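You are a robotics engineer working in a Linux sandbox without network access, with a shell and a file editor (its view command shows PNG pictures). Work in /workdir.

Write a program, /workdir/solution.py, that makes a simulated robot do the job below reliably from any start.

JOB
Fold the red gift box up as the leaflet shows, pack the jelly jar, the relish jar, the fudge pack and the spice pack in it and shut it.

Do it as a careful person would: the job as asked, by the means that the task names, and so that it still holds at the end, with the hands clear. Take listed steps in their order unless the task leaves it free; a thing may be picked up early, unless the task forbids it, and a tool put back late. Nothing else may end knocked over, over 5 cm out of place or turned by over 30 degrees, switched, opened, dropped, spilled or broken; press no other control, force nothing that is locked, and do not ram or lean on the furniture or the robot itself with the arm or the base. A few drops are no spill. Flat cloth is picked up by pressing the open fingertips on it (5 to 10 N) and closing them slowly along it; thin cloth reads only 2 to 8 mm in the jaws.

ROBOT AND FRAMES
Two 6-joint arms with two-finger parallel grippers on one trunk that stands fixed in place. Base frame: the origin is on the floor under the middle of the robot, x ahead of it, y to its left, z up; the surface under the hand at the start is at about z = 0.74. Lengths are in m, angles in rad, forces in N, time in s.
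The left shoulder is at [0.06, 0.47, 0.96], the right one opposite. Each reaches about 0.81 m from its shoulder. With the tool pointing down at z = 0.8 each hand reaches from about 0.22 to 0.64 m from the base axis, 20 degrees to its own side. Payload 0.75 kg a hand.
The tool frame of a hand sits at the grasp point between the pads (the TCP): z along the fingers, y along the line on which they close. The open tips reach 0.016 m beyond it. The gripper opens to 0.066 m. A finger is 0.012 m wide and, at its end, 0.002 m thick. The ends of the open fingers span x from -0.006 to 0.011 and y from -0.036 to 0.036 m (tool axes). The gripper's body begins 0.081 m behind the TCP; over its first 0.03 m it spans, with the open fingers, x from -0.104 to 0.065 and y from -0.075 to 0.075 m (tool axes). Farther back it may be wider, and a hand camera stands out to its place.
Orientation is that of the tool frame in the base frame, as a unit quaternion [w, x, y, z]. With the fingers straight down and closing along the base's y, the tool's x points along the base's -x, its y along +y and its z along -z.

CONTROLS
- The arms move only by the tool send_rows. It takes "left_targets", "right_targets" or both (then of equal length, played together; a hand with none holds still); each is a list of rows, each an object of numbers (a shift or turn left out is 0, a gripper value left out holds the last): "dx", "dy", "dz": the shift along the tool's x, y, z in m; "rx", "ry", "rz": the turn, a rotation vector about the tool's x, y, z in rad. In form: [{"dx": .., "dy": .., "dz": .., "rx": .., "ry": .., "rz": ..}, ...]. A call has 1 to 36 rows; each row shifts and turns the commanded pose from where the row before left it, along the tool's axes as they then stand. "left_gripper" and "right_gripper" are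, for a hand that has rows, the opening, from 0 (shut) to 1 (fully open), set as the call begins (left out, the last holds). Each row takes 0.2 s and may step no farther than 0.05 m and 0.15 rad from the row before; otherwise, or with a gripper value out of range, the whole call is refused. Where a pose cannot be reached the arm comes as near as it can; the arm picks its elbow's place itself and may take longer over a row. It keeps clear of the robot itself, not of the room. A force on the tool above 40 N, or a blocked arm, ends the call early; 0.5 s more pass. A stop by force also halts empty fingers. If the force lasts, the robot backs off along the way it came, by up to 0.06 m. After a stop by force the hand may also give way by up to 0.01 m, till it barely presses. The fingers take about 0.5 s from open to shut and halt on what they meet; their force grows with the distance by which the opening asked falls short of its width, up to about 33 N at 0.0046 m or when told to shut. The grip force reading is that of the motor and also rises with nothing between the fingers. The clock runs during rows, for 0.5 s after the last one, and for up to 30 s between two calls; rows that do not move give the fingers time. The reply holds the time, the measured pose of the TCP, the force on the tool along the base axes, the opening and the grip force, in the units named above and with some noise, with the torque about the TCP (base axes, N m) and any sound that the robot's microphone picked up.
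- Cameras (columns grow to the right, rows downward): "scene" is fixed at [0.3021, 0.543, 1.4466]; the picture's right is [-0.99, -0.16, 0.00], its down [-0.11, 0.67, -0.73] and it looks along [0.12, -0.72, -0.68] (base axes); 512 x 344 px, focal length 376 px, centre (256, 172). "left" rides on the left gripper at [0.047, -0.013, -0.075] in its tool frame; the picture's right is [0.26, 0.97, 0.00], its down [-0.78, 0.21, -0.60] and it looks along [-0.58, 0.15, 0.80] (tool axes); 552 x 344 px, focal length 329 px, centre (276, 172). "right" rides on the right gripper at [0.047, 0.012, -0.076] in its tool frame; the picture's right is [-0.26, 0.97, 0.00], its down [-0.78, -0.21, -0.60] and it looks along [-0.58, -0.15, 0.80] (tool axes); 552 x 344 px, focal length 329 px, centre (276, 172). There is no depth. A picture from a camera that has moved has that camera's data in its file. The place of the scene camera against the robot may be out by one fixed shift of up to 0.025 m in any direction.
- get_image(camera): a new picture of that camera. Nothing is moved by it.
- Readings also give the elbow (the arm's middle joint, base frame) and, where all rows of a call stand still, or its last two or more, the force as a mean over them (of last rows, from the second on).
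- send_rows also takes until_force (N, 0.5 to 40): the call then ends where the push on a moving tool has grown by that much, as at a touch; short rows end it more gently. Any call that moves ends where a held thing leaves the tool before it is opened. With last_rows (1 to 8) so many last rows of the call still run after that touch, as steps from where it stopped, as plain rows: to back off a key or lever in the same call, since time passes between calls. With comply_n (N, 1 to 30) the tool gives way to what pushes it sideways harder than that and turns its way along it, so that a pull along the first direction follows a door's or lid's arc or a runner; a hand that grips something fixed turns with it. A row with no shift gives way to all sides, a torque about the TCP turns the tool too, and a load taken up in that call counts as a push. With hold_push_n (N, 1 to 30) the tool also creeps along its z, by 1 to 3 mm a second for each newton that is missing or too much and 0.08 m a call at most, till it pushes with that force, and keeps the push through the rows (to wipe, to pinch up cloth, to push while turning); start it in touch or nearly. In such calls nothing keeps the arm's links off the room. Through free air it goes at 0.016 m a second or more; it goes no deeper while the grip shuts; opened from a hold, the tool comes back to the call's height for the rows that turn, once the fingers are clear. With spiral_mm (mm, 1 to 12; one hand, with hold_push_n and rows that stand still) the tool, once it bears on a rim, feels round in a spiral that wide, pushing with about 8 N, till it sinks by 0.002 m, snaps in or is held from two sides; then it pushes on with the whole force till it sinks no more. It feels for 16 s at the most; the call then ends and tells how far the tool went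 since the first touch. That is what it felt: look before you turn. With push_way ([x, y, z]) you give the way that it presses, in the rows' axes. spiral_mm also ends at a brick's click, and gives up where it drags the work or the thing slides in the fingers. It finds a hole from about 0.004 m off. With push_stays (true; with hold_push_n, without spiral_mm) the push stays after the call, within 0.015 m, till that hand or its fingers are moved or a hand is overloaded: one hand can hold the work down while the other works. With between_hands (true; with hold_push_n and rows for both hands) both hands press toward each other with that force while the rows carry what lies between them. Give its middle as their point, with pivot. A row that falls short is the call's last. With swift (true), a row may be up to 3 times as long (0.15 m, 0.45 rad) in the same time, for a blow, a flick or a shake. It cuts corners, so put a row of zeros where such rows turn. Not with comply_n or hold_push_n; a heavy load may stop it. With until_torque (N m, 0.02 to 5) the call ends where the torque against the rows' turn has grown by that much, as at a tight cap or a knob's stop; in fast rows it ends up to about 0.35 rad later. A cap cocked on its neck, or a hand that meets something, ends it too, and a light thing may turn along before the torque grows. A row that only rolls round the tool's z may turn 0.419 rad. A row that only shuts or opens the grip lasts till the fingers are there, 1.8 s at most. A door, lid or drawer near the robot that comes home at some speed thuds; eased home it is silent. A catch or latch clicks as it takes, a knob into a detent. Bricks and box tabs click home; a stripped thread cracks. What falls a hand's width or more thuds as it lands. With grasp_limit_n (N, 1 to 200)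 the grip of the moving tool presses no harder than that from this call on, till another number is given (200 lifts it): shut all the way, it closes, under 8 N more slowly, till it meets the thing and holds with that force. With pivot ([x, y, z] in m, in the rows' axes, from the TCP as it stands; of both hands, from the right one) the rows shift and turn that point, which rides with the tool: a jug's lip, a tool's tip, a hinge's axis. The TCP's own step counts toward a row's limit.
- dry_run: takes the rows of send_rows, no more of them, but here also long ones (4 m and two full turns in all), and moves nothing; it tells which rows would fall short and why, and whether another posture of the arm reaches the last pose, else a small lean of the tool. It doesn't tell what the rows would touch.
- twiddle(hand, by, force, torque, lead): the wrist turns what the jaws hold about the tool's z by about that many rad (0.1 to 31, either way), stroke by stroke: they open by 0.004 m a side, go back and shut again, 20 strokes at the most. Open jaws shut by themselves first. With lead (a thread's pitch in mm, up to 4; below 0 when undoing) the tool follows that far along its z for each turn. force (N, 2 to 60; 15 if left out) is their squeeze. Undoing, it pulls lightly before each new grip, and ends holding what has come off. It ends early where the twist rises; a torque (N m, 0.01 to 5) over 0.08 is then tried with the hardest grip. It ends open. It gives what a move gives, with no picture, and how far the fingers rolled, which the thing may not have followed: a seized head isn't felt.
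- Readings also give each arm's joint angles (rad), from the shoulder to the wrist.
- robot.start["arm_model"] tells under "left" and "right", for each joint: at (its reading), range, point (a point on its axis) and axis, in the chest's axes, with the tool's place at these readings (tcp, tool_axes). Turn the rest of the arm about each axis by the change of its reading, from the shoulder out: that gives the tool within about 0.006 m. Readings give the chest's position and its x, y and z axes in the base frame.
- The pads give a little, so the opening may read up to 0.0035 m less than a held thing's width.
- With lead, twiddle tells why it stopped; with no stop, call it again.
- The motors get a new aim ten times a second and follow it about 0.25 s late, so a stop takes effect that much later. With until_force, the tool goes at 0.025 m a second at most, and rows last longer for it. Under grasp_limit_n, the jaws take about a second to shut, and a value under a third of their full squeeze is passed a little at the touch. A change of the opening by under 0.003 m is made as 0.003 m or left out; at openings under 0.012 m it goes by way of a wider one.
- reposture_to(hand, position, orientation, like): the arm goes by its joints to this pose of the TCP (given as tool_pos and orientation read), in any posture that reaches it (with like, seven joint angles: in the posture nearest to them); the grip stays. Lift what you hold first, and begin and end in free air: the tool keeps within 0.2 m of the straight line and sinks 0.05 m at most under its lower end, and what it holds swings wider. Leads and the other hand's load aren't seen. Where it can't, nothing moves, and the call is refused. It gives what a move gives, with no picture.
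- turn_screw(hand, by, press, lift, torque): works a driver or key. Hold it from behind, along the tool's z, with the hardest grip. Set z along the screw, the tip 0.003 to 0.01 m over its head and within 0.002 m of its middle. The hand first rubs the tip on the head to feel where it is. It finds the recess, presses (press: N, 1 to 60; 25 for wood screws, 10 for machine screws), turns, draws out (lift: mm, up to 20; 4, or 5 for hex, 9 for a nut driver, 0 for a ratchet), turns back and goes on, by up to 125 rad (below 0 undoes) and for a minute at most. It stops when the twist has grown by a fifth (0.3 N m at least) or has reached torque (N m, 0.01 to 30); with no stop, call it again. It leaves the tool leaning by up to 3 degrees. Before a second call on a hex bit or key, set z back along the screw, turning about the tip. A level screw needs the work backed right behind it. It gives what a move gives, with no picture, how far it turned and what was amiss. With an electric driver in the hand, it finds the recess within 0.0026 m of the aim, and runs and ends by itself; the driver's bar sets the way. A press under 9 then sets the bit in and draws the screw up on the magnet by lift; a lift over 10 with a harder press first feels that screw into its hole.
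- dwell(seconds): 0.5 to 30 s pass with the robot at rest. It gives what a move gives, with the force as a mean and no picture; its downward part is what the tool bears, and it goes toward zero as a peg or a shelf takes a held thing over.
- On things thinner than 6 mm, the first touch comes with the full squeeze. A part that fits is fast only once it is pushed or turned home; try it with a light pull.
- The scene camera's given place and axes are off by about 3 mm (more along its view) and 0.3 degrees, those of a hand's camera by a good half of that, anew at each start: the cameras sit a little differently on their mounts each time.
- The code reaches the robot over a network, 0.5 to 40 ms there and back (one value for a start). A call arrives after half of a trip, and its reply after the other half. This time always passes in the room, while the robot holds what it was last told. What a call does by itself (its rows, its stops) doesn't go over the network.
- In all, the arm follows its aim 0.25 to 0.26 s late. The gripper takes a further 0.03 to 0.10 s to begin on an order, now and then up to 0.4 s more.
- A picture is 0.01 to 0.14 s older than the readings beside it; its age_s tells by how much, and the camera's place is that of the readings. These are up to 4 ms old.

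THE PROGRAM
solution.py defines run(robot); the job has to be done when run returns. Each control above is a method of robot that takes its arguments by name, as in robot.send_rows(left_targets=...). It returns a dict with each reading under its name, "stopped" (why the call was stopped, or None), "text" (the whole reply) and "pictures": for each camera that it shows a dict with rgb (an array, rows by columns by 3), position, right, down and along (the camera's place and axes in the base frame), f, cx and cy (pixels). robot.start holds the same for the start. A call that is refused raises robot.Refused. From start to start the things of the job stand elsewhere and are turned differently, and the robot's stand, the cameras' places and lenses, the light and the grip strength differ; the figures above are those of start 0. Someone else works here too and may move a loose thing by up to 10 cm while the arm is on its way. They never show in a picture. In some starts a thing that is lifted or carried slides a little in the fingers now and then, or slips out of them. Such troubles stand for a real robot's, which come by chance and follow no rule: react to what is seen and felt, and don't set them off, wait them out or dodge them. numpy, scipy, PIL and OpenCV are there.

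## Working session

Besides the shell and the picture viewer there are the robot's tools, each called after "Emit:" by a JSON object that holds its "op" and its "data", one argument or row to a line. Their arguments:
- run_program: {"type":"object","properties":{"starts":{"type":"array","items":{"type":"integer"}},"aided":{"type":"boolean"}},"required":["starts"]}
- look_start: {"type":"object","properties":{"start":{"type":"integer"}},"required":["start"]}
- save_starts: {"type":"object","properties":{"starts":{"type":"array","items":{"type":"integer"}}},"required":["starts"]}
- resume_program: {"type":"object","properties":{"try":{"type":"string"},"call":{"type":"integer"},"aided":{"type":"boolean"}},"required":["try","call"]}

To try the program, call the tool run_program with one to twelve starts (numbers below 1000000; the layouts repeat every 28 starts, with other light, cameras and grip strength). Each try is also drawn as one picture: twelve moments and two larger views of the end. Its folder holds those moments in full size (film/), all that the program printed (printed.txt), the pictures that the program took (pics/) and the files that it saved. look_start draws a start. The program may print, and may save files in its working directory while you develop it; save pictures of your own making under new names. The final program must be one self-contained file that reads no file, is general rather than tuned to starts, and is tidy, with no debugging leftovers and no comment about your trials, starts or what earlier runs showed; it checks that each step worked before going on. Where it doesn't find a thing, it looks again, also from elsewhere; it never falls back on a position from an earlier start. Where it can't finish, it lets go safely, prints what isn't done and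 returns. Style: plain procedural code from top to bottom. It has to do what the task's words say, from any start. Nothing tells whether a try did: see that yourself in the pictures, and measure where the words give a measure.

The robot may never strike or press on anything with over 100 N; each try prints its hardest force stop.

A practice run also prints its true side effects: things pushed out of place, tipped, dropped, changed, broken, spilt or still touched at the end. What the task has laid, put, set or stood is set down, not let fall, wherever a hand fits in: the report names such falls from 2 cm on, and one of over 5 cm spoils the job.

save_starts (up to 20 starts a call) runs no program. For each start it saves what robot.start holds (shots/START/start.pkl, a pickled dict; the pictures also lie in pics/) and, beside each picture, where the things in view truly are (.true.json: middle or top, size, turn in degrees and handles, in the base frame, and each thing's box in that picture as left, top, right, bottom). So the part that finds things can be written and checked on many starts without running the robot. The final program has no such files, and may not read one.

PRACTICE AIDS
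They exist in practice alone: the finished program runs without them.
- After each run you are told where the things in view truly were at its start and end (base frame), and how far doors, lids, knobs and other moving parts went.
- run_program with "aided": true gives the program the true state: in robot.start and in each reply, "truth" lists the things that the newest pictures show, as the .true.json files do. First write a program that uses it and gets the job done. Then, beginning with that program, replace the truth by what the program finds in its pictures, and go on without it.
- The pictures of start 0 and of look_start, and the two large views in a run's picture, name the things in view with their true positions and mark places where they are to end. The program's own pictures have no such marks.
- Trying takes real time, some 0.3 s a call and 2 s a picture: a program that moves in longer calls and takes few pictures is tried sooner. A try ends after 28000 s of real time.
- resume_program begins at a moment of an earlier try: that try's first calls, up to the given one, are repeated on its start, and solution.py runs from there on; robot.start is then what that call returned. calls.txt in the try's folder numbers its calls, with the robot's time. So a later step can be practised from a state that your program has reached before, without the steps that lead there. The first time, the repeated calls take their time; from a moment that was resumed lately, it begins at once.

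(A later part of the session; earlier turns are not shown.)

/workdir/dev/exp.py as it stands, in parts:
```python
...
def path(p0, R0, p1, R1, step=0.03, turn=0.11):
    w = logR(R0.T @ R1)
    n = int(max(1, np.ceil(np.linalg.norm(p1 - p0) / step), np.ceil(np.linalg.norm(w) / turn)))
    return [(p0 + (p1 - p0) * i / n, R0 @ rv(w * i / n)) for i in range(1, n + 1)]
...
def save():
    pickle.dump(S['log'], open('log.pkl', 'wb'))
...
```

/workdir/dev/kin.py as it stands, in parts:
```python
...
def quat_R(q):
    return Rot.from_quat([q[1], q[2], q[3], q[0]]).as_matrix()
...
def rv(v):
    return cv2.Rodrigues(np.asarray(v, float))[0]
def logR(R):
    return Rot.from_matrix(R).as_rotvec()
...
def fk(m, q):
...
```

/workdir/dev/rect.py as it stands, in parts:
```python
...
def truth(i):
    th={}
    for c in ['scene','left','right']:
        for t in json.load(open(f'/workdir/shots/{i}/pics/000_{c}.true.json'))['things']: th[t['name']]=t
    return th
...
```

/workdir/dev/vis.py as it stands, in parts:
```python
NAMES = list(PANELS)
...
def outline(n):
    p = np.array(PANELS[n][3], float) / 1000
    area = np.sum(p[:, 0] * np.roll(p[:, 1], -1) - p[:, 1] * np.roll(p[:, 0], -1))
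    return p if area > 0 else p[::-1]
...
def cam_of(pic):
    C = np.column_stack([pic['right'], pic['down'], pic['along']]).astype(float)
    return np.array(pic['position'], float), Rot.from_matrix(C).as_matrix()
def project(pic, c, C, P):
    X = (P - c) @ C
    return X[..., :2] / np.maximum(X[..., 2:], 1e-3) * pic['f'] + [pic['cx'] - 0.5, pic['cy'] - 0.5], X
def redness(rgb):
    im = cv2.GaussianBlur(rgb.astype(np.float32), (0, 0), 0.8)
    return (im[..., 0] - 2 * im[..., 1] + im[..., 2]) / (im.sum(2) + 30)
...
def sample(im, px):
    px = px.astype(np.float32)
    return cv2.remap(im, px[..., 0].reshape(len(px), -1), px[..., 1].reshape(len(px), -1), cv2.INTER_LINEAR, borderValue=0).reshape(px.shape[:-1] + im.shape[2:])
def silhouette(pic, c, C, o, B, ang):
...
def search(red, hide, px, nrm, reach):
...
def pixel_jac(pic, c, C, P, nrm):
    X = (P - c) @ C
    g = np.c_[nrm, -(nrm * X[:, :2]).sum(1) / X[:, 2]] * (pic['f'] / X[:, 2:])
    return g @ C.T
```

View /workdir/v/a.png

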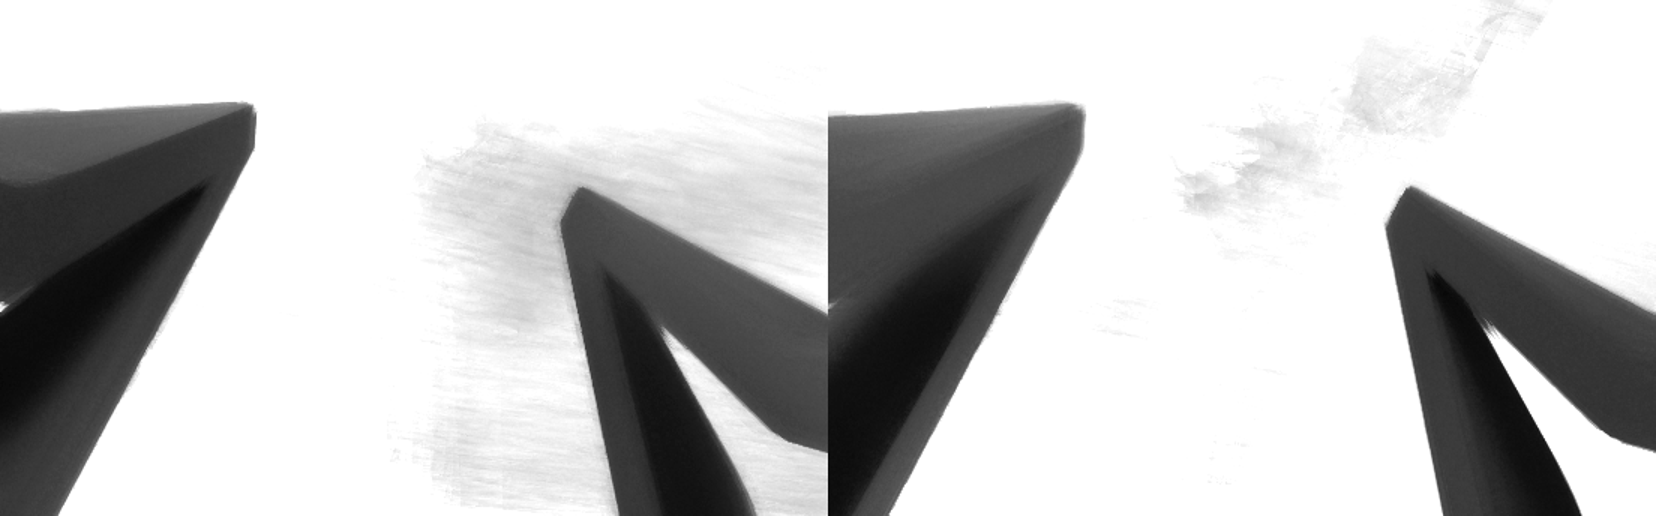

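```bash
cd /workdir/dev; cat >> vis.py <<'EOF'
FINGER = np.array([[-1, 0, 16], [8.6, 0, 16], [-1, 1, 16], [8.6, 1, 16], [-17, 18, -24], [18, 18, -24], [-27, 6, -50], [23, 6, -44], [-27, 26, -50], [23, 25, -44],
                   [-30, 7, -60], [28, 7, -56], [-30, 27, -60], [28, 27, -56]]) / 1000
def finger_points(gap, side):
    return (FINGER + [0, gap / 2, 0]) * [1, side, 1]
def own_fingers(pic, r, h, grow=25):
    c, C = cam_of(pic); p = np.array(r[h + '_tool_pos']); R = quat_R(r[h + '_orientation'])
    mask = np.zeros(pic['rgb'].shape[:2], np.uint8)
    for side in (1, -1):
        px = project(pic, c, C, finger_points(r[h + '_finger_gap'], side) @ R.T + p)[0]
        cv2.fillConvexPoly(mask, cv2.convexHull(np.int32(px)), 1)
    return cv2.dilate(mask, cv2.getStructuringElement(cv2.MORPH_ELLIPSE, (grow, grow)))
EOF
cat > cal1.py <<'EOF'
import sys; sys.path.insert(0,'/workdir/dev')
for f in ('kin','model','vis'): exec(open(f'/workdir/dev/{f}.py').read())
from rect import truth
import pickle
from PIL import Image
def fitcam(l,o,B):
    pic=l['pic']; h=l['cam']; c0,C0=cam_of(pic); red=redness(pic['rgb'])
    hide=own_fingers(pic,l['r'],h)
    dark=cv2.dilate((pic['rgb'][...,0]<45).astype(np.uint8),np.ones((1,1))); dark=cv2.dilate(cv2.morphologyEx(dark,cv2.MORPH_OPEN,np.ones((7,7))),np.ones((7,7)))
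    hide=(hide|dark).astype(np.float32)
    x=np.zeros(6); W0=np.diag([1/.012]*3+[1/.06]*3)**2
    for it,reach in enumerate([45,45,30,20,12,8,5,4,3,3]):
        c=c0+x[:3]; C=rv(x[3:])@C0
        P,px,n,K,mask=silhouette(pic,c,C,o,B,{})
        d,ok,vis=search(red,hide,px,n,reach)
        g=pixel_jac(pic,c,C,P,n); J=np.c_[-g,-np.cross(P-c,g)][ok]; d=d[ok]
        dx=np.zeros(6)
        for k in range(6):
            e=d-J@dx; sc=max(reach/6,0.7)*(2 if k<2 else 1); w=1/(1+(e/sc)**2)**2/max(reach/5,1)**2/4
            H=J.T@(w[:,None]*J); dx=np.linalg.solve(H+W0,J.T@(w*d)-W0@x)
        x+=dx
    return c0+x[:3],rv(x[3:])@C0,H,np.sum(np.abs(e)<1.5),vis.sum(),np.median(np.abs(e)) if len(e) else 9,px[ok]+d[:,None]*n[ok]
if __name__=='__main__':
    res=[]; ims=[]
    for st in (0,26,8):
        b=truth(st)['red gift box']; B=rv([0,0,np.radians(b['yaw']+90)]); o=np.array([*b['centre'][:2],0.74])
        for l in pickle.load(open(f'/workdir/runs/012_start{st}/log.pkl','rb')):
            if 'pic' not in l or l['cam']=='scene': continue
            c,C,H,ni,nv,med,pts=fitcam(l,o,B); l.update(c=c,C=C,H=H,ni=ni,nv=nv,med=med,st=st,o=o,B=B); res.append(l)
    pickle.dump(res,open('/workdir/v/cal.pkl','wb'))
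    print([(int(l['ni']),round(float(l['ni']/max(l['nv'],1)),2)) for l in res][:44])
    resn=0.0004
    U,V=np.meshgrid(np.arange(0.32,-0.14,-resn),np.arange(0.245,-0.245,-resn),indexing='ij')
    acc=np.zeros(U.shape+(3,)); ws=np.zeros(U.shape)
    for l in res:
        if l['ni']<100 or l['ni']/l['nv']<0.7: continue
        P=np.stack([U,V,U*0+0.003],-1)@l['B'].T+l['o']; px,X=project(l['pic'],l['c'],l['C'],P)
        ok=1-own_fingers(l['pic'],l['r'],l['cam']).astype(np.float32)
        w=sample(ok,px)*(X[...,2]>0.03)*((l['c'][2]-0.74)/np.linalg.norm(X,axis=-1))**4/np.maximum(X[...,2],0.1)**4
        acc+=w[...,None]*sample(l['pic']['rgb'].astype(np.float32),px); ws+=w
    im=(acc/(ws[...,None]+1e-6)).astype(np.uint8)
    for n in NAMES:
        p=outline(n); q=np.c_[(0.245-p[:,1])/resn,(0.32-p[:,0])/resn]
        for a in q: cv2.circle(im,tuple(np.int32(np.round(a))),1,(0,255,0),-1)
    Image.fromarray(im).save('/workdir/v/a.png')
EOF
time python3 cal1.py
```

```text
[(63, 0.91), (137, 0.94), (199, 0.84), (142, 0.88), (63, 0.75), (122, 0.91), (125, 0.89), (129, 0.87), (118, 0.87), (78, 0.94), (161, 0.94), (135, 0.87), (94, 0.96), (129, 0.84), (125, 0.82), (31, 0.78), (75, 0.88), (83, 0.86), (29, 0.83), (116, 0.98), (117, 0.93), (143, 0.95), (95, 0.92), (101, 0.9), (212, 0.9), (173, 0.9), (183, 0.87), (118, 0.93), (30, 0.88), (101, 0.89), (176, 0.91), (27, 0.79), (109, 0.93), (80, 0.94), (101, 0.8), (64, 0.94), (84, 0.92), (82, 0.8), (104, 0.91), (43, 0.84), (120, 0.9), (129, 0.87), (165, 0.87), (95, 0.86)]
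real	0m17.854s
user	0m17.458s
sys	0m1.418s
```

View /workdir/v/a.png

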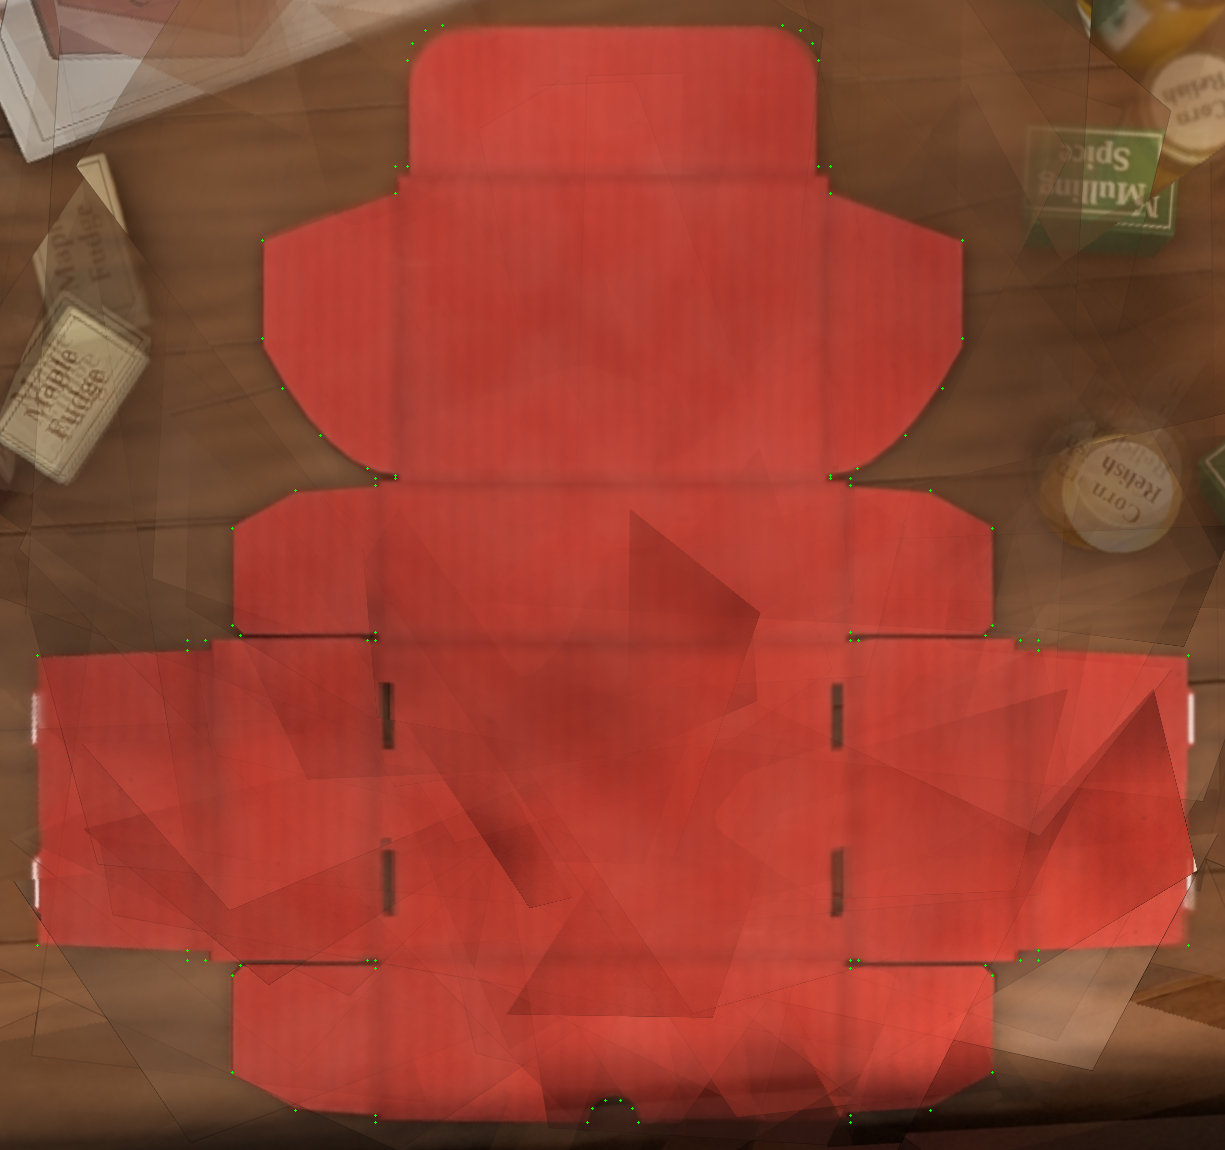

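```bash
cd /workdir/dev; cat > model.py <<'EOF'
CARD = 0.003
def mirrored(pts, su, sv):
    return [(su * u, sv * v) for u, v in pts]
def both(half):
    return half + mirrored(half, 1, -1)[::-1]
# name: (parent, a point of the hinge, the way the flat panel extends from it, outline), in mm on the flat blank
PANELS = {
    'floor': (None, (0, 0), (1, 0), both([(-64, 98.3), (64, 98.3)])),
    'front': ('floor', (-64, 0), (-1, 0), both([(-120, 3), (-123, 8), (-129, 10), (-129, 95), (-64, 95)])),
    'back': ('floor', (64, 0), (1, 0), both([(64, 95), (129, 95)])),
    'lid': ('back', (129, 0), (1, 0), both([(129, 87), (253.6, 87)])),
    'tuck': ('lid', (253.6, 0), (1, 0), both([(253.6, 82.5), (298, 82.5), (306, 80), (312, 74), (314.5, 65)])),
}
for side, sv in (('left', 1), ('right', -1)):
    ear = [(67, 95), (67, 151), (71, 154.5), (110, 154.5), (125, 129), (127.5, 95)]
    PANELS[side + ' front ear'] = ('front', (-97, sv * 95), (0, sv), mirrored(ear, -1, sv))
    PANELS[side + ' back ear'] = ('back', (97, sv * 95), (0, sv), mirrored(ear, 1, sv))
    PANELS[side + ' outer'] = ('floor', (0, sv * 98.3), (0, sv), mirrored([(-65, 98.3), (-65, 163.2), (65, 163.2), (65, 98.3)], 1, sv))
    PANELS[side + ' top'] = (side + ' outer', (0, sv * 163.2), (0, sv), mirrored([(-61, 163.2), (-61, 170), (61, 170), (61, 163.2)], 1, sv))
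    PANELS[side + ' inner'] = (side + ' top', (0, sv * 170), (0, sv), mirrored([(-61, 170), (-58.5, 233.5), (58.5, 233.5), (61, 170)], 1, sv))
    PANELS[side + ' wing'] = ('lid', (190, sv * 87), (0, sv), mirrored([(132, 87), (135, 100), (143, 113), (155, 125), (185, 142), (227.5, 142), (246.5, 87)], 1, sv))
EOF
python3 cal1.py >/dev/null; cat > cal2.py <<'EOF'
import sys; sys.path.insert(0,'/workdir/dev')
for f in ('kin','model','vis'): exec(open(f'/workdir/dev/{f}.py').read())
import pickle
res=pickle.load(open('/workdir/v/cal.pkl','rb'))
m=pickle.load(open('/workdir/shots/0/start.pkl','rb'))['arm_model']
idx=[0,1,3,4,5,6]
np.set_printoptions(precision=1,linewidth=200)
for st in (0,26,8):
  for h in ('left','right'):
    L=[l for l in res if l['st']==st and l['cam']==h and l['ni']>100]
    rows=[]
    for l in L:
        c0,C0=cam_of(l['pic']); q=np.array(l['r'][h+'_joint angles']); t,R,pts,axs=fk(m[h],q)
        x=np.r_[l['c']-c0,logR(l['C']@C0.T)]
        J=np.hstack([np.cross(axs[idx],c0-pts[idx]),axs[idx]]).T
        dq=np.linalg.solve(J,x); p=np.array(l['r'][h+'_tool_pos'])
        dt=x[:3]+np.cross(x[3:],p-c0)
        rows.append(np.r_[dq*1000,dt*1000,np.degrees(x[3:])])
        if st==26: print(np.round(q[idx],2),dq*1000,l['s'][idx],dt*1000)
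    print(st,h,len(L),np.mean(rows,0),np.std(rows,0))
EOF
python3 cal2.py; python3 -c "
from PIL import Image
Image.open('/workdir/v/a.png').crop((0,0,700,1150)).save('/workdir/v/a.png')"
```

```text
0 left 14 [-2.1 15.  -3.  -1.  -4.7 -1.8  2.3 -0.7 -6.8  0.4  0.1  0.1] [ 4.6 29.1 60.7 11.  39.5 15.8  1.7  2.5  1.9  0.4  0.4  0.2]
0 right 15 [ 12.5  14.  -10.9 -53.4   1.5  25.6   1.   -1.1  -5.5  -2.1  -1.2   0.9] [ 6.6 10.4 16.4 11.  14.8 10.9  3.2  2.   2.1  0.4  0.9  0.6]
[1.  0.3 1.7 0.2 0.9 0.3] [ -5.7  -2.2  14.5  28.6 -11.  -14.3] [ 1. -1.  1. -1. -1. -1.] [-2.2  0.7 -2.3]
[ 0.7  0.5  1.9  1.2  0.8 -0.9] [ -9.2 -10.1   8.3  37.7   9.8 -18.6] [-1.  1.  1.  1.  1. -1.] [ 2.2 -0.4  6.6]
[ 0.7  0.8  0.8  0.1  1.7 -0.6] [  5.3 -55.5 100.7   9.6 -56.7 -11.6] [ 1.  1. -1. -1.  1. -1.] [-8.5  0.4  1.1]
[0.8 0.4 1.7 0.9 0.5 1.1] [ 10.    2.4  14.9  40.5 -40.  -35.7] [ 1. -1.  1. -1. -1.  1.] [-0.5 -3.  -2.4]
[0.8 0.6 1.6 0.3 0.8 0.8] [-16.   -2.3   3.7  56.4   4.6 -37.9] [ 1.  1. -1. -1.  1. -1.] [0.3 0.5 1.7]
[ 1.1  0.5  1.6 -0.   0.7  0.8] [ -3.7  15.  -14.3   8.9   8.8  11.3] [ 1. -1.  1. -1. -1.  1.] [ 1.5 -0.9 -3.9]
[0.5 0.5 1.3 0.7 1.3 0.9] [ -9.1  15.2 -23.1  33.7  20.3 -10.8] [-1.  -1.   1.  -0.2  1.  -1. ] [ 2.5 -3.   3.4]
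[0.9 0.3 1.9 0.3 0.7 0.7] [-11.4  14.1  11.7  38.9 -33.2 -39.2] [ 1. -1.  1. -1. -1.  1.] [ 2.6 -0.4 -7.2]
[0.5 0.4 1.9 1.3 0.8 0.9] [ -7.9  -1.9 -10.4  27.9  12.2 -18.8] [-1.  1.  1.  1. -1.  1.] [ 5.3 -2.   7.5]
[0.7 0.8 0.8 0.4 1.7 0.1] [ -5.    7.  -22.   29.5  23.8   4.7] [ 1.  1. -1. -1.  1. -1.] [-1.8 -1.8  5.3]
[ 0.9  0.4  1.5  0.1  1.4 -0.2] [-12.9  -1.3   8.8  37.1   2.  -20.1] [-1. -1.  1. -1. -1. -1.] [-2.8  0.9 -1.1]
[0.9 0.7 0.9 0.1 1.3 2.5] [ -4.1  14.9 -24.4  16.7  19.8  -9.5] [ 1.  1. -1. -1.  1.  1.] [-0.2 -1.4 -0.7]
26 left 12 [ -5.8  -0.4   5.7  30.5  -3.3 -16.7  -0.1  -0.9   0.7  -1.    0.7   0.3] [ 7.  18.5 32.2 13.1 25.2 15.   3.4  1.3  4.3  0.6  0.8  0.5]
[ 0.8  0.3  1.9  0.4  0.8 -0.1] [ -5.6  -3.6   0.6  47.5 -18.4 -76.9] [-1. -1.  1.  1. -1. -1.] [1.3 6.5 3.4]
[0.7 0.3 1.8 0.6 0.7 1.7] [ -8.7   9.2 -26.2  28.8  13.8 -64.2] [ 1. -1. -1. -1. -1.  1.] [5.7 4.9 5.6]
[1.1 0.5 1.3 0.1 1.  0.8] [  2.3   4.4 -16.6  28.9  -0.2 -54.2] [ 1.  1. -1. -1.  1. -1.] [-3.2  6.8  3.7]
[0.9 0.6 1.1 0.1 1.3 2.1] [ -6.8  24.6 -49.3  45.4  26.2 -74.3] [-1.  1. -1.  1.  1.  1.] [-0.1  8.2  3.1]
[ 0.8  0.5  1.5  0.   1.1 -0.5] [ -7.9  -5.    3.4  48.8 -17.4 -78.1] [-1. -1.  1. -1. -1. -1.] [-1.1  5.3  2. ]
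[ 0.7  0.3  1.7 -0.1  1.  -0.9] [-13.9  -4.6   7.9  55.2 -23.8 -89.1] [-1. -1.  1. -1. -1. -1.] [-0.1  3.6  0. ]
[ 0.6  0.1  2.3  1.2  0.5 -0.6] [ -4.6  -8.4   9.2  66.5 -21.6 -97.1] [ 1. -1.  1.  1. -1. -1.] [5.4 0.2 4.1]
[0.9 0.6 1.3 0.3 0.7 2.3] [ -21.3   -6.7    4.6   80.6   -5.7 -109.3] [ 1.  1. -1. -1.  1.  1.] [ 4.  -1.   5.8]
[1.  0.5 1.7 0.4 0.5 0. ] [ -1.5 -12.6  -2.5  29.7  -2.4 -46.2] [ 1. -1.  1. -1. -1. -1.] [0.3 3.9 8.6]
[ 1.1  0.2  1.9 -0.3  0.5  2.7] [ -15.6  -24.4   18.8   76.3  -28.2 -113.4] [ 1. -1.  1. -1.  1.  1.] [-1.5 -1.6  5.7]
[ 1.1  0.6  1.6 -0.1  0.7  2. ] [-14.3  -3.  -10.2  67.5  -2.4 -93.1] [-0.6  1.  -1.   1.   1.  -1. ] [0.5 3.9 4.2]
[0.7 0.6 1.3 0.4 1.4 0.6] [ -2.7  -8.7   2.4  39.  -13.8 -76.3] [-1.  1. -1.  1.  1. -1.] [-1.1  6.6  5.7]
[ 0.9  0.7  1.3 -0.2  1.  -0.4] [  5.2  -6.4  -5.7  29.3   7.9 -49.4] [ 1. -1.  1. -1. -1. -1.] [-5.8  4.9  4.1]
[ 0.6  0.8  0.8  0.3  1.6 -1.1] [-14.7 -39.5  53.5  44.5 -34.5 -89.9] [-1.  1. -1.  1.  1. -1.] [-2.1 -0.4  8. ]
[ 1.1  0.6  1.6 -0.5  0.7  0.8] [  4.1   6.5 -13.8  27.4  -0.8 -36.6] [ 1.  1. -1. -1.  1.  1.] [-3.4  5.3 -0.4]
[0.7 0.5 1.7 0.6 1.  0.7] [  -7.3   -5.6   18.    55.   -41.2 -101.3] [-1.  -0.9  1.   1.   1.   1. ] [3.  4.9 1.2]
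26 right 16 [ -7.1  -5.2  -0.4  48.1 -10.2 -78.1   0.1   3.9   4.    1.8  -0.2   2.3] [ 7.3 13.6 21.6 17.  17.5 22.3  3.1  2.9  2.5  1.1  1.1  0.8]
8 left 11 [ -9.   10.  -11.2  -9.5  48.2 -20.    0.3   6.8  -1.2   1.4   0.7  -1.3] [ 7.9 11.6 25.  12.4 22.6 18.7  4.4  4.9  2.6  1.6  0.9  1.3]
8 right 20 [ 14.7   0.9  14.1 -21.7 -39.3  33.9  -1.4   5.4  -4.1   0.3  -1.2  -0.8] [ 4.8 10.3 23.4 15.5 21.7 16.9  1.9  1.9  2.6  1.1  0.7  0.6]
```

View /workdir/v/a.png

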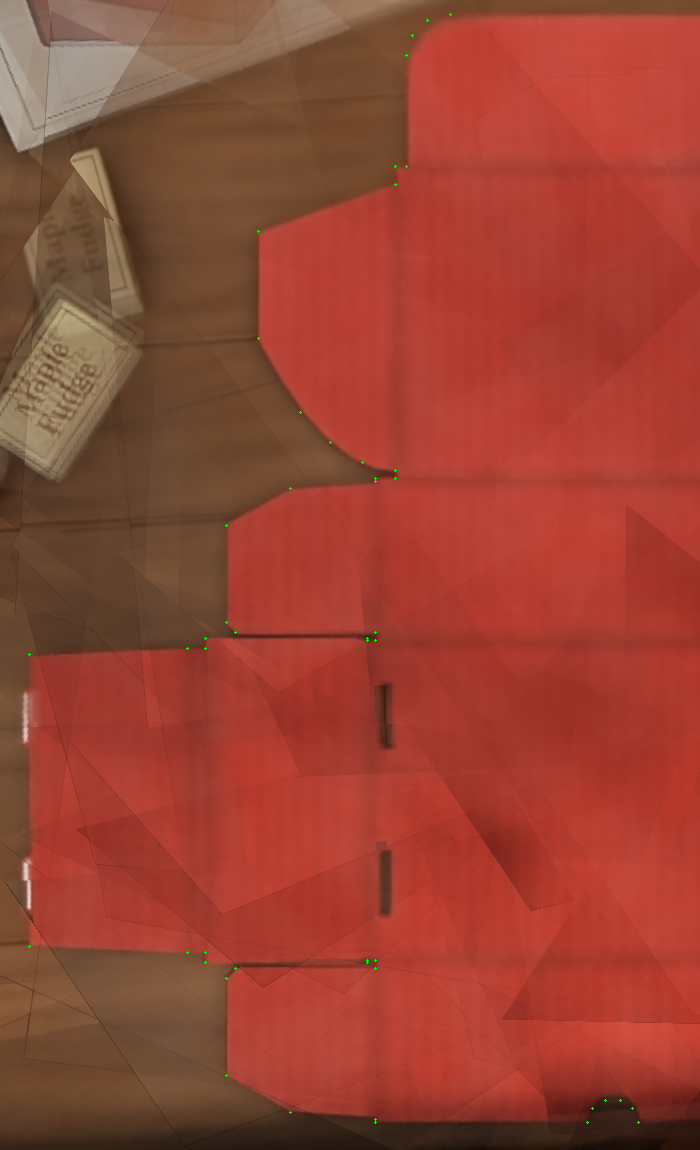

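```bash
cd /workdir; ls; ls dev; wc -l dev/*.py; cat dev/kin.py; cat dev/exp.py
```

```text
dev
pics
runs
shots
solution.py
start0
v
cal1.py
cal2.py
e2.py
e3.py
e4.py
e5.py
e6.py
exp.py
kin.py
mk.sh
model.py
mont.py
rect.py
vis.py
   45 dev/cal1.py
   20 dev/cal2.py
   19 dev/e2.py
   19 dev/e3.py
   24 dev/e4.py
   27 dev/e5.py
   25 dev/e6.py
   92 dev/exp.py
   40 dev/kin.py
   21 dev/model.py
   17 dev/mont.py
   37 dev/rect.py
   86 dev/vis.py
  472 total
import numpy as np
from scipy.spatial.transform import Rotation as Rot
np.set_printoptions(precision=4, suppress=True, linewidth=200)

def quat_R(q):
    return Rot.from_quat([q[1], q[2], q[3], q[0]]).as_matrix()
import cv2
def rv(v):
    return cv2.Rodrigues(np.asarray(v, float))[0]
def logR(R):
    return Rot.from_matrix(R).as_rotvec()
def unit(v):
    v = np.asarray(v, float)
    return v / np.linalg.norm(v)
def frame(z, y):
    z = unit(z); y = np.asarray(y, float); y = unit(y - z * (y @ z))
    return np.column_stack([np.cross(y, z), y, z])
def fk(m, q):
    R = np.eye(3); t = np.zeros(3); pts = []; axs = []
    for i in range(7):
        a = np.array(m['axis'][i], float); p = np.array(m['point'][i], float)
        pts.append(R @ p + t); axs.append(R @ a)
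        if np.linalg.norm(a) < .5: continue
        Ri = rv(unit(a) * (q[i] - m['at'][i]))
        t = R @ (p - Ri @ p) + t; R = R @ Ri
    o = np.array([0, 0, .96])
    return R @ m['tcp'] + t + o, R @ np.array(m['tool_axes']).T, np.array(pts) + o, np.array(axs)

def ik(m, p, R, q0, iters=60):
    q = np.array(q0, float); idx = [0, 1, 3, 4, 5, 6]
    lo, hi = np.array(m['range']).T
    for _ in range(iters):
        t, Rt, pts, axs = fk(m, q)
        e = np.r_[p - t, 0.2 * logR(R @ Rt.T)]
        if np.linalg.norm(e) < 2e-5: break
        J = np.hstack([np.cross(axs[idx], t - pts[idx]), 0.2 * axs[idx]]).T
        dq = J.T @ np.linalg.solve(J @ J.T + 1e-5 * np.eye(6), e)
        q[idx] += dq * min(1, 0.3 / np.abs(dq).max())
        q = np.clip(q, lo, hi)
    return q, np.linalg.norm(e)
import pickle
HANDS = ('left', 'right')
DOWN = frame([0, 0, -1], [0, 1, 0])
SLACK = np.array([2.8, 10.4, 0, 6.3, 2.8, 3.5, 3.3]) / 1000
S = {'quiet': False}
def pose(r, h):
    return np.array(r[h + '_tool_pos']), quat_R(r[h + '_orientation'])
def sync(h):
    S['cmd'][h] = S['des'][h] = pose(S['r'], h)
    S['q'][h] = ik(S['model'][h], *S['des'][h], S['r'][h + '_joint angles'])[0]; S['s'][h] = np.zeros(7)
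def init(robot):
    S['robot'] = robot; S['r'] = robot.start; S['log'] = []
    S['model'] = robot.start.get('arm_model')
    S.update(cmd={}, des={}, q={}, s={})
    for h in HANDS: sync(h)
    S['truth'] = {}; note(robot.start)
def note(r):
    t = r.get('truth') or []
    if isinstance(t, dict): t = t['things']
    for x in t: S['truth'][x['name'].replace('red gift box ', '')] = x
    S['seen'] = [x['name'].replace('red gift box ', '') for x in t]
def angles():
    b = S['truth']['red gift box']
    return ' '.join('%s=%.0f' % (''.join(w[0] for w in n.split()), S['truth'][n]['now']) for n in sorted(S['seen']) if abs(S['truth'][n].get('now', 0)) > .5) + (' box %s %s t%s' % (b['centre'], b['yaw'], b['tilt']) if 'red gift box' in S['seen'] else '')
def path(p0, R0, p1, R1, step=0.03, turn=0.11):
    w = logR(R0.T @ R1)
    n = int(max(1, np.ceil(np.linalg.norm(p1 - p0) / step), np.ceil(np.linalg.norm(w) / turn)))
    return [(p0 + (p1 - p0) * i / n, R0 @ rv(w * i / n)) for i in range(1, n + 1)]
def play(poses, **k):
    n = max(len(v) for v in poses.values())
    for a in range(0, n, 36):
        args = dict(k)
        for h, seq in poses.items():
            seq = (list(seq) + [seq[-1]] * n)[a:min(n, a + 36)]
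            p, R = S['cmd'][h]; rows = []; m = S['model'][h]
            for p1, R1 in seq:
                q, e = ik(m, p1, R1, S['q'][h])
                if e > 0.002: print('UNREACHABLE', h, p1, round(e, 4), q)
                S['s'][h] = np.clip(S['s'][h] + (q - S['q'][h]) / 0.0015, -1, 1); S['q'][h] = q; S['des'][h] = (p1, R1)
                p1, R1 = fk(m, q + SLACK * S['s'][h])[:2]
                R1 = Rot.from_matrix(R1).as_matrix()
                d = R.T @ (p1 - p); w = logR(R.T @ R1)
                rows.append(dict(zip(('dx', 'dy', 'dz', 'rx', 'ry', 'rz'), map(float, np.r_[d, w])))); p, R = p1, R1
            S['cmd'][h] = (p, R); args[h + '_targets'] = rows
        r = S['robot'].send_rows(**args); S['r'] = r; note(r)
        extra = [l for l in r['text'].split('\n') if not l.startswith(('left_', 'right_', 'chest', 'clock', 'left joints', 'right joints', 'stops so far'))]
        S['log'].append(dict(r={a: b for a, b in r.items() if a != 'pictures'}, cmd=dict(S['cmd']), des=dict(S['des']), hands=list(poses)))
        for h in poses:
            pm, Rm = pose(r, h); p, R = S['des'][h]
            if not S['quiet'] or extra: print('%.1f' % r['clock'], h[0], 'err', np.round(S['B'].T @ (pm - p) * 1000, 1), 'F', r[h + '_wrist_force'], 'gap', r[h + '_finger_gap'], extra or '', angles())
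            if r['stopped'] or any('reach' in l for l in extra): sync(h)
        if r['stopped']: break
    return r
def go(h, p, R=None, step=0.03, turn=0.11, grip=None, **k):
    if R is None: R = S['des'][h][1]
    if grip is not None: k[h + '_gripper'] = grip
    return play({h: path(*S['des'][h], np.array(p, float), R, step, turn)}, **k)
def snap(*cams):
    for c in cams:
        r = S['robot'].get_image(camera=c); note(r)
        S['log'].append(dict(pic=r['pictures'][c], cam=c, r={a: b for a, b in S['r'].items() if a != 'pictures'}, truth=r.get('truth')))
        print('  pic', c, angles())
    return r['pictures'][c]
def save():
    pickle.dump(S['log'], open('log.pkl', 'wb'))
TZ = 0.74
def box_frame():
    b = S['truth']['red gift box']; a = np.radians(b['yaw'] + 90)
    S['o'] = np.array([b['centre'][0], b['centre'][1], TZ]); S['B'] = rv([0, 0, a])
def W(u, v, z):
    return S['o'] + S['B'] @ np.array([u, v, z], float)
def d2r(a): return np.radians(a)
def tip(h, P, R, off=(0.0025, 0, 0.016), **k):
    return go(h, np.array(P) - R @ np.array(off), R, **k)
def tip_at(h, off=(0.0025, 0, 0.016)):
    p, R = pose(S['r'], h); return S['B'].T @ (p + R @ np.array(off) - S['o'])
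def tips(h, pts, R=None, off=(0.0025, 0, 0.016), **k):
    seq = []; p0, R0 = S['des'][h]
    for i, P in enumerate(pts):
        Ri = R0 if R is None else (R[i] if isinstance(R, list) else R)
        p = W(*P) - Ri @ np.array(off)
        seq += path(p0, R0, p, Ri); p0, R0 = p, Ri
    return play({h: seq}, **k)
def touch(h, u, v, R, off=(0.0025, 0, 0.016), z0=0.015, z1=-0.004):
    tip(h, W(u, v, z0), R, off)
    tip(h, W(u, v, z1), R, off, step=0.005)
    t = tip_at(h, off); print('   touch', t)
    return t
SH = {'left': np.array([0.06, 0.47, 0.96]), 'right': np.array([0.06, -0.47, 0.96])}
def nat(h, P, tilt, y=(0, 1, 0)):
    d = np.array(P) - SH[h]; d[2] = 0; d = unit(d)
    return frame(d * np.sin(d2r(tilt)) + [0, 0, -np.cos(d2r(tilt))], S['B'] @ np.array(y, float))
```

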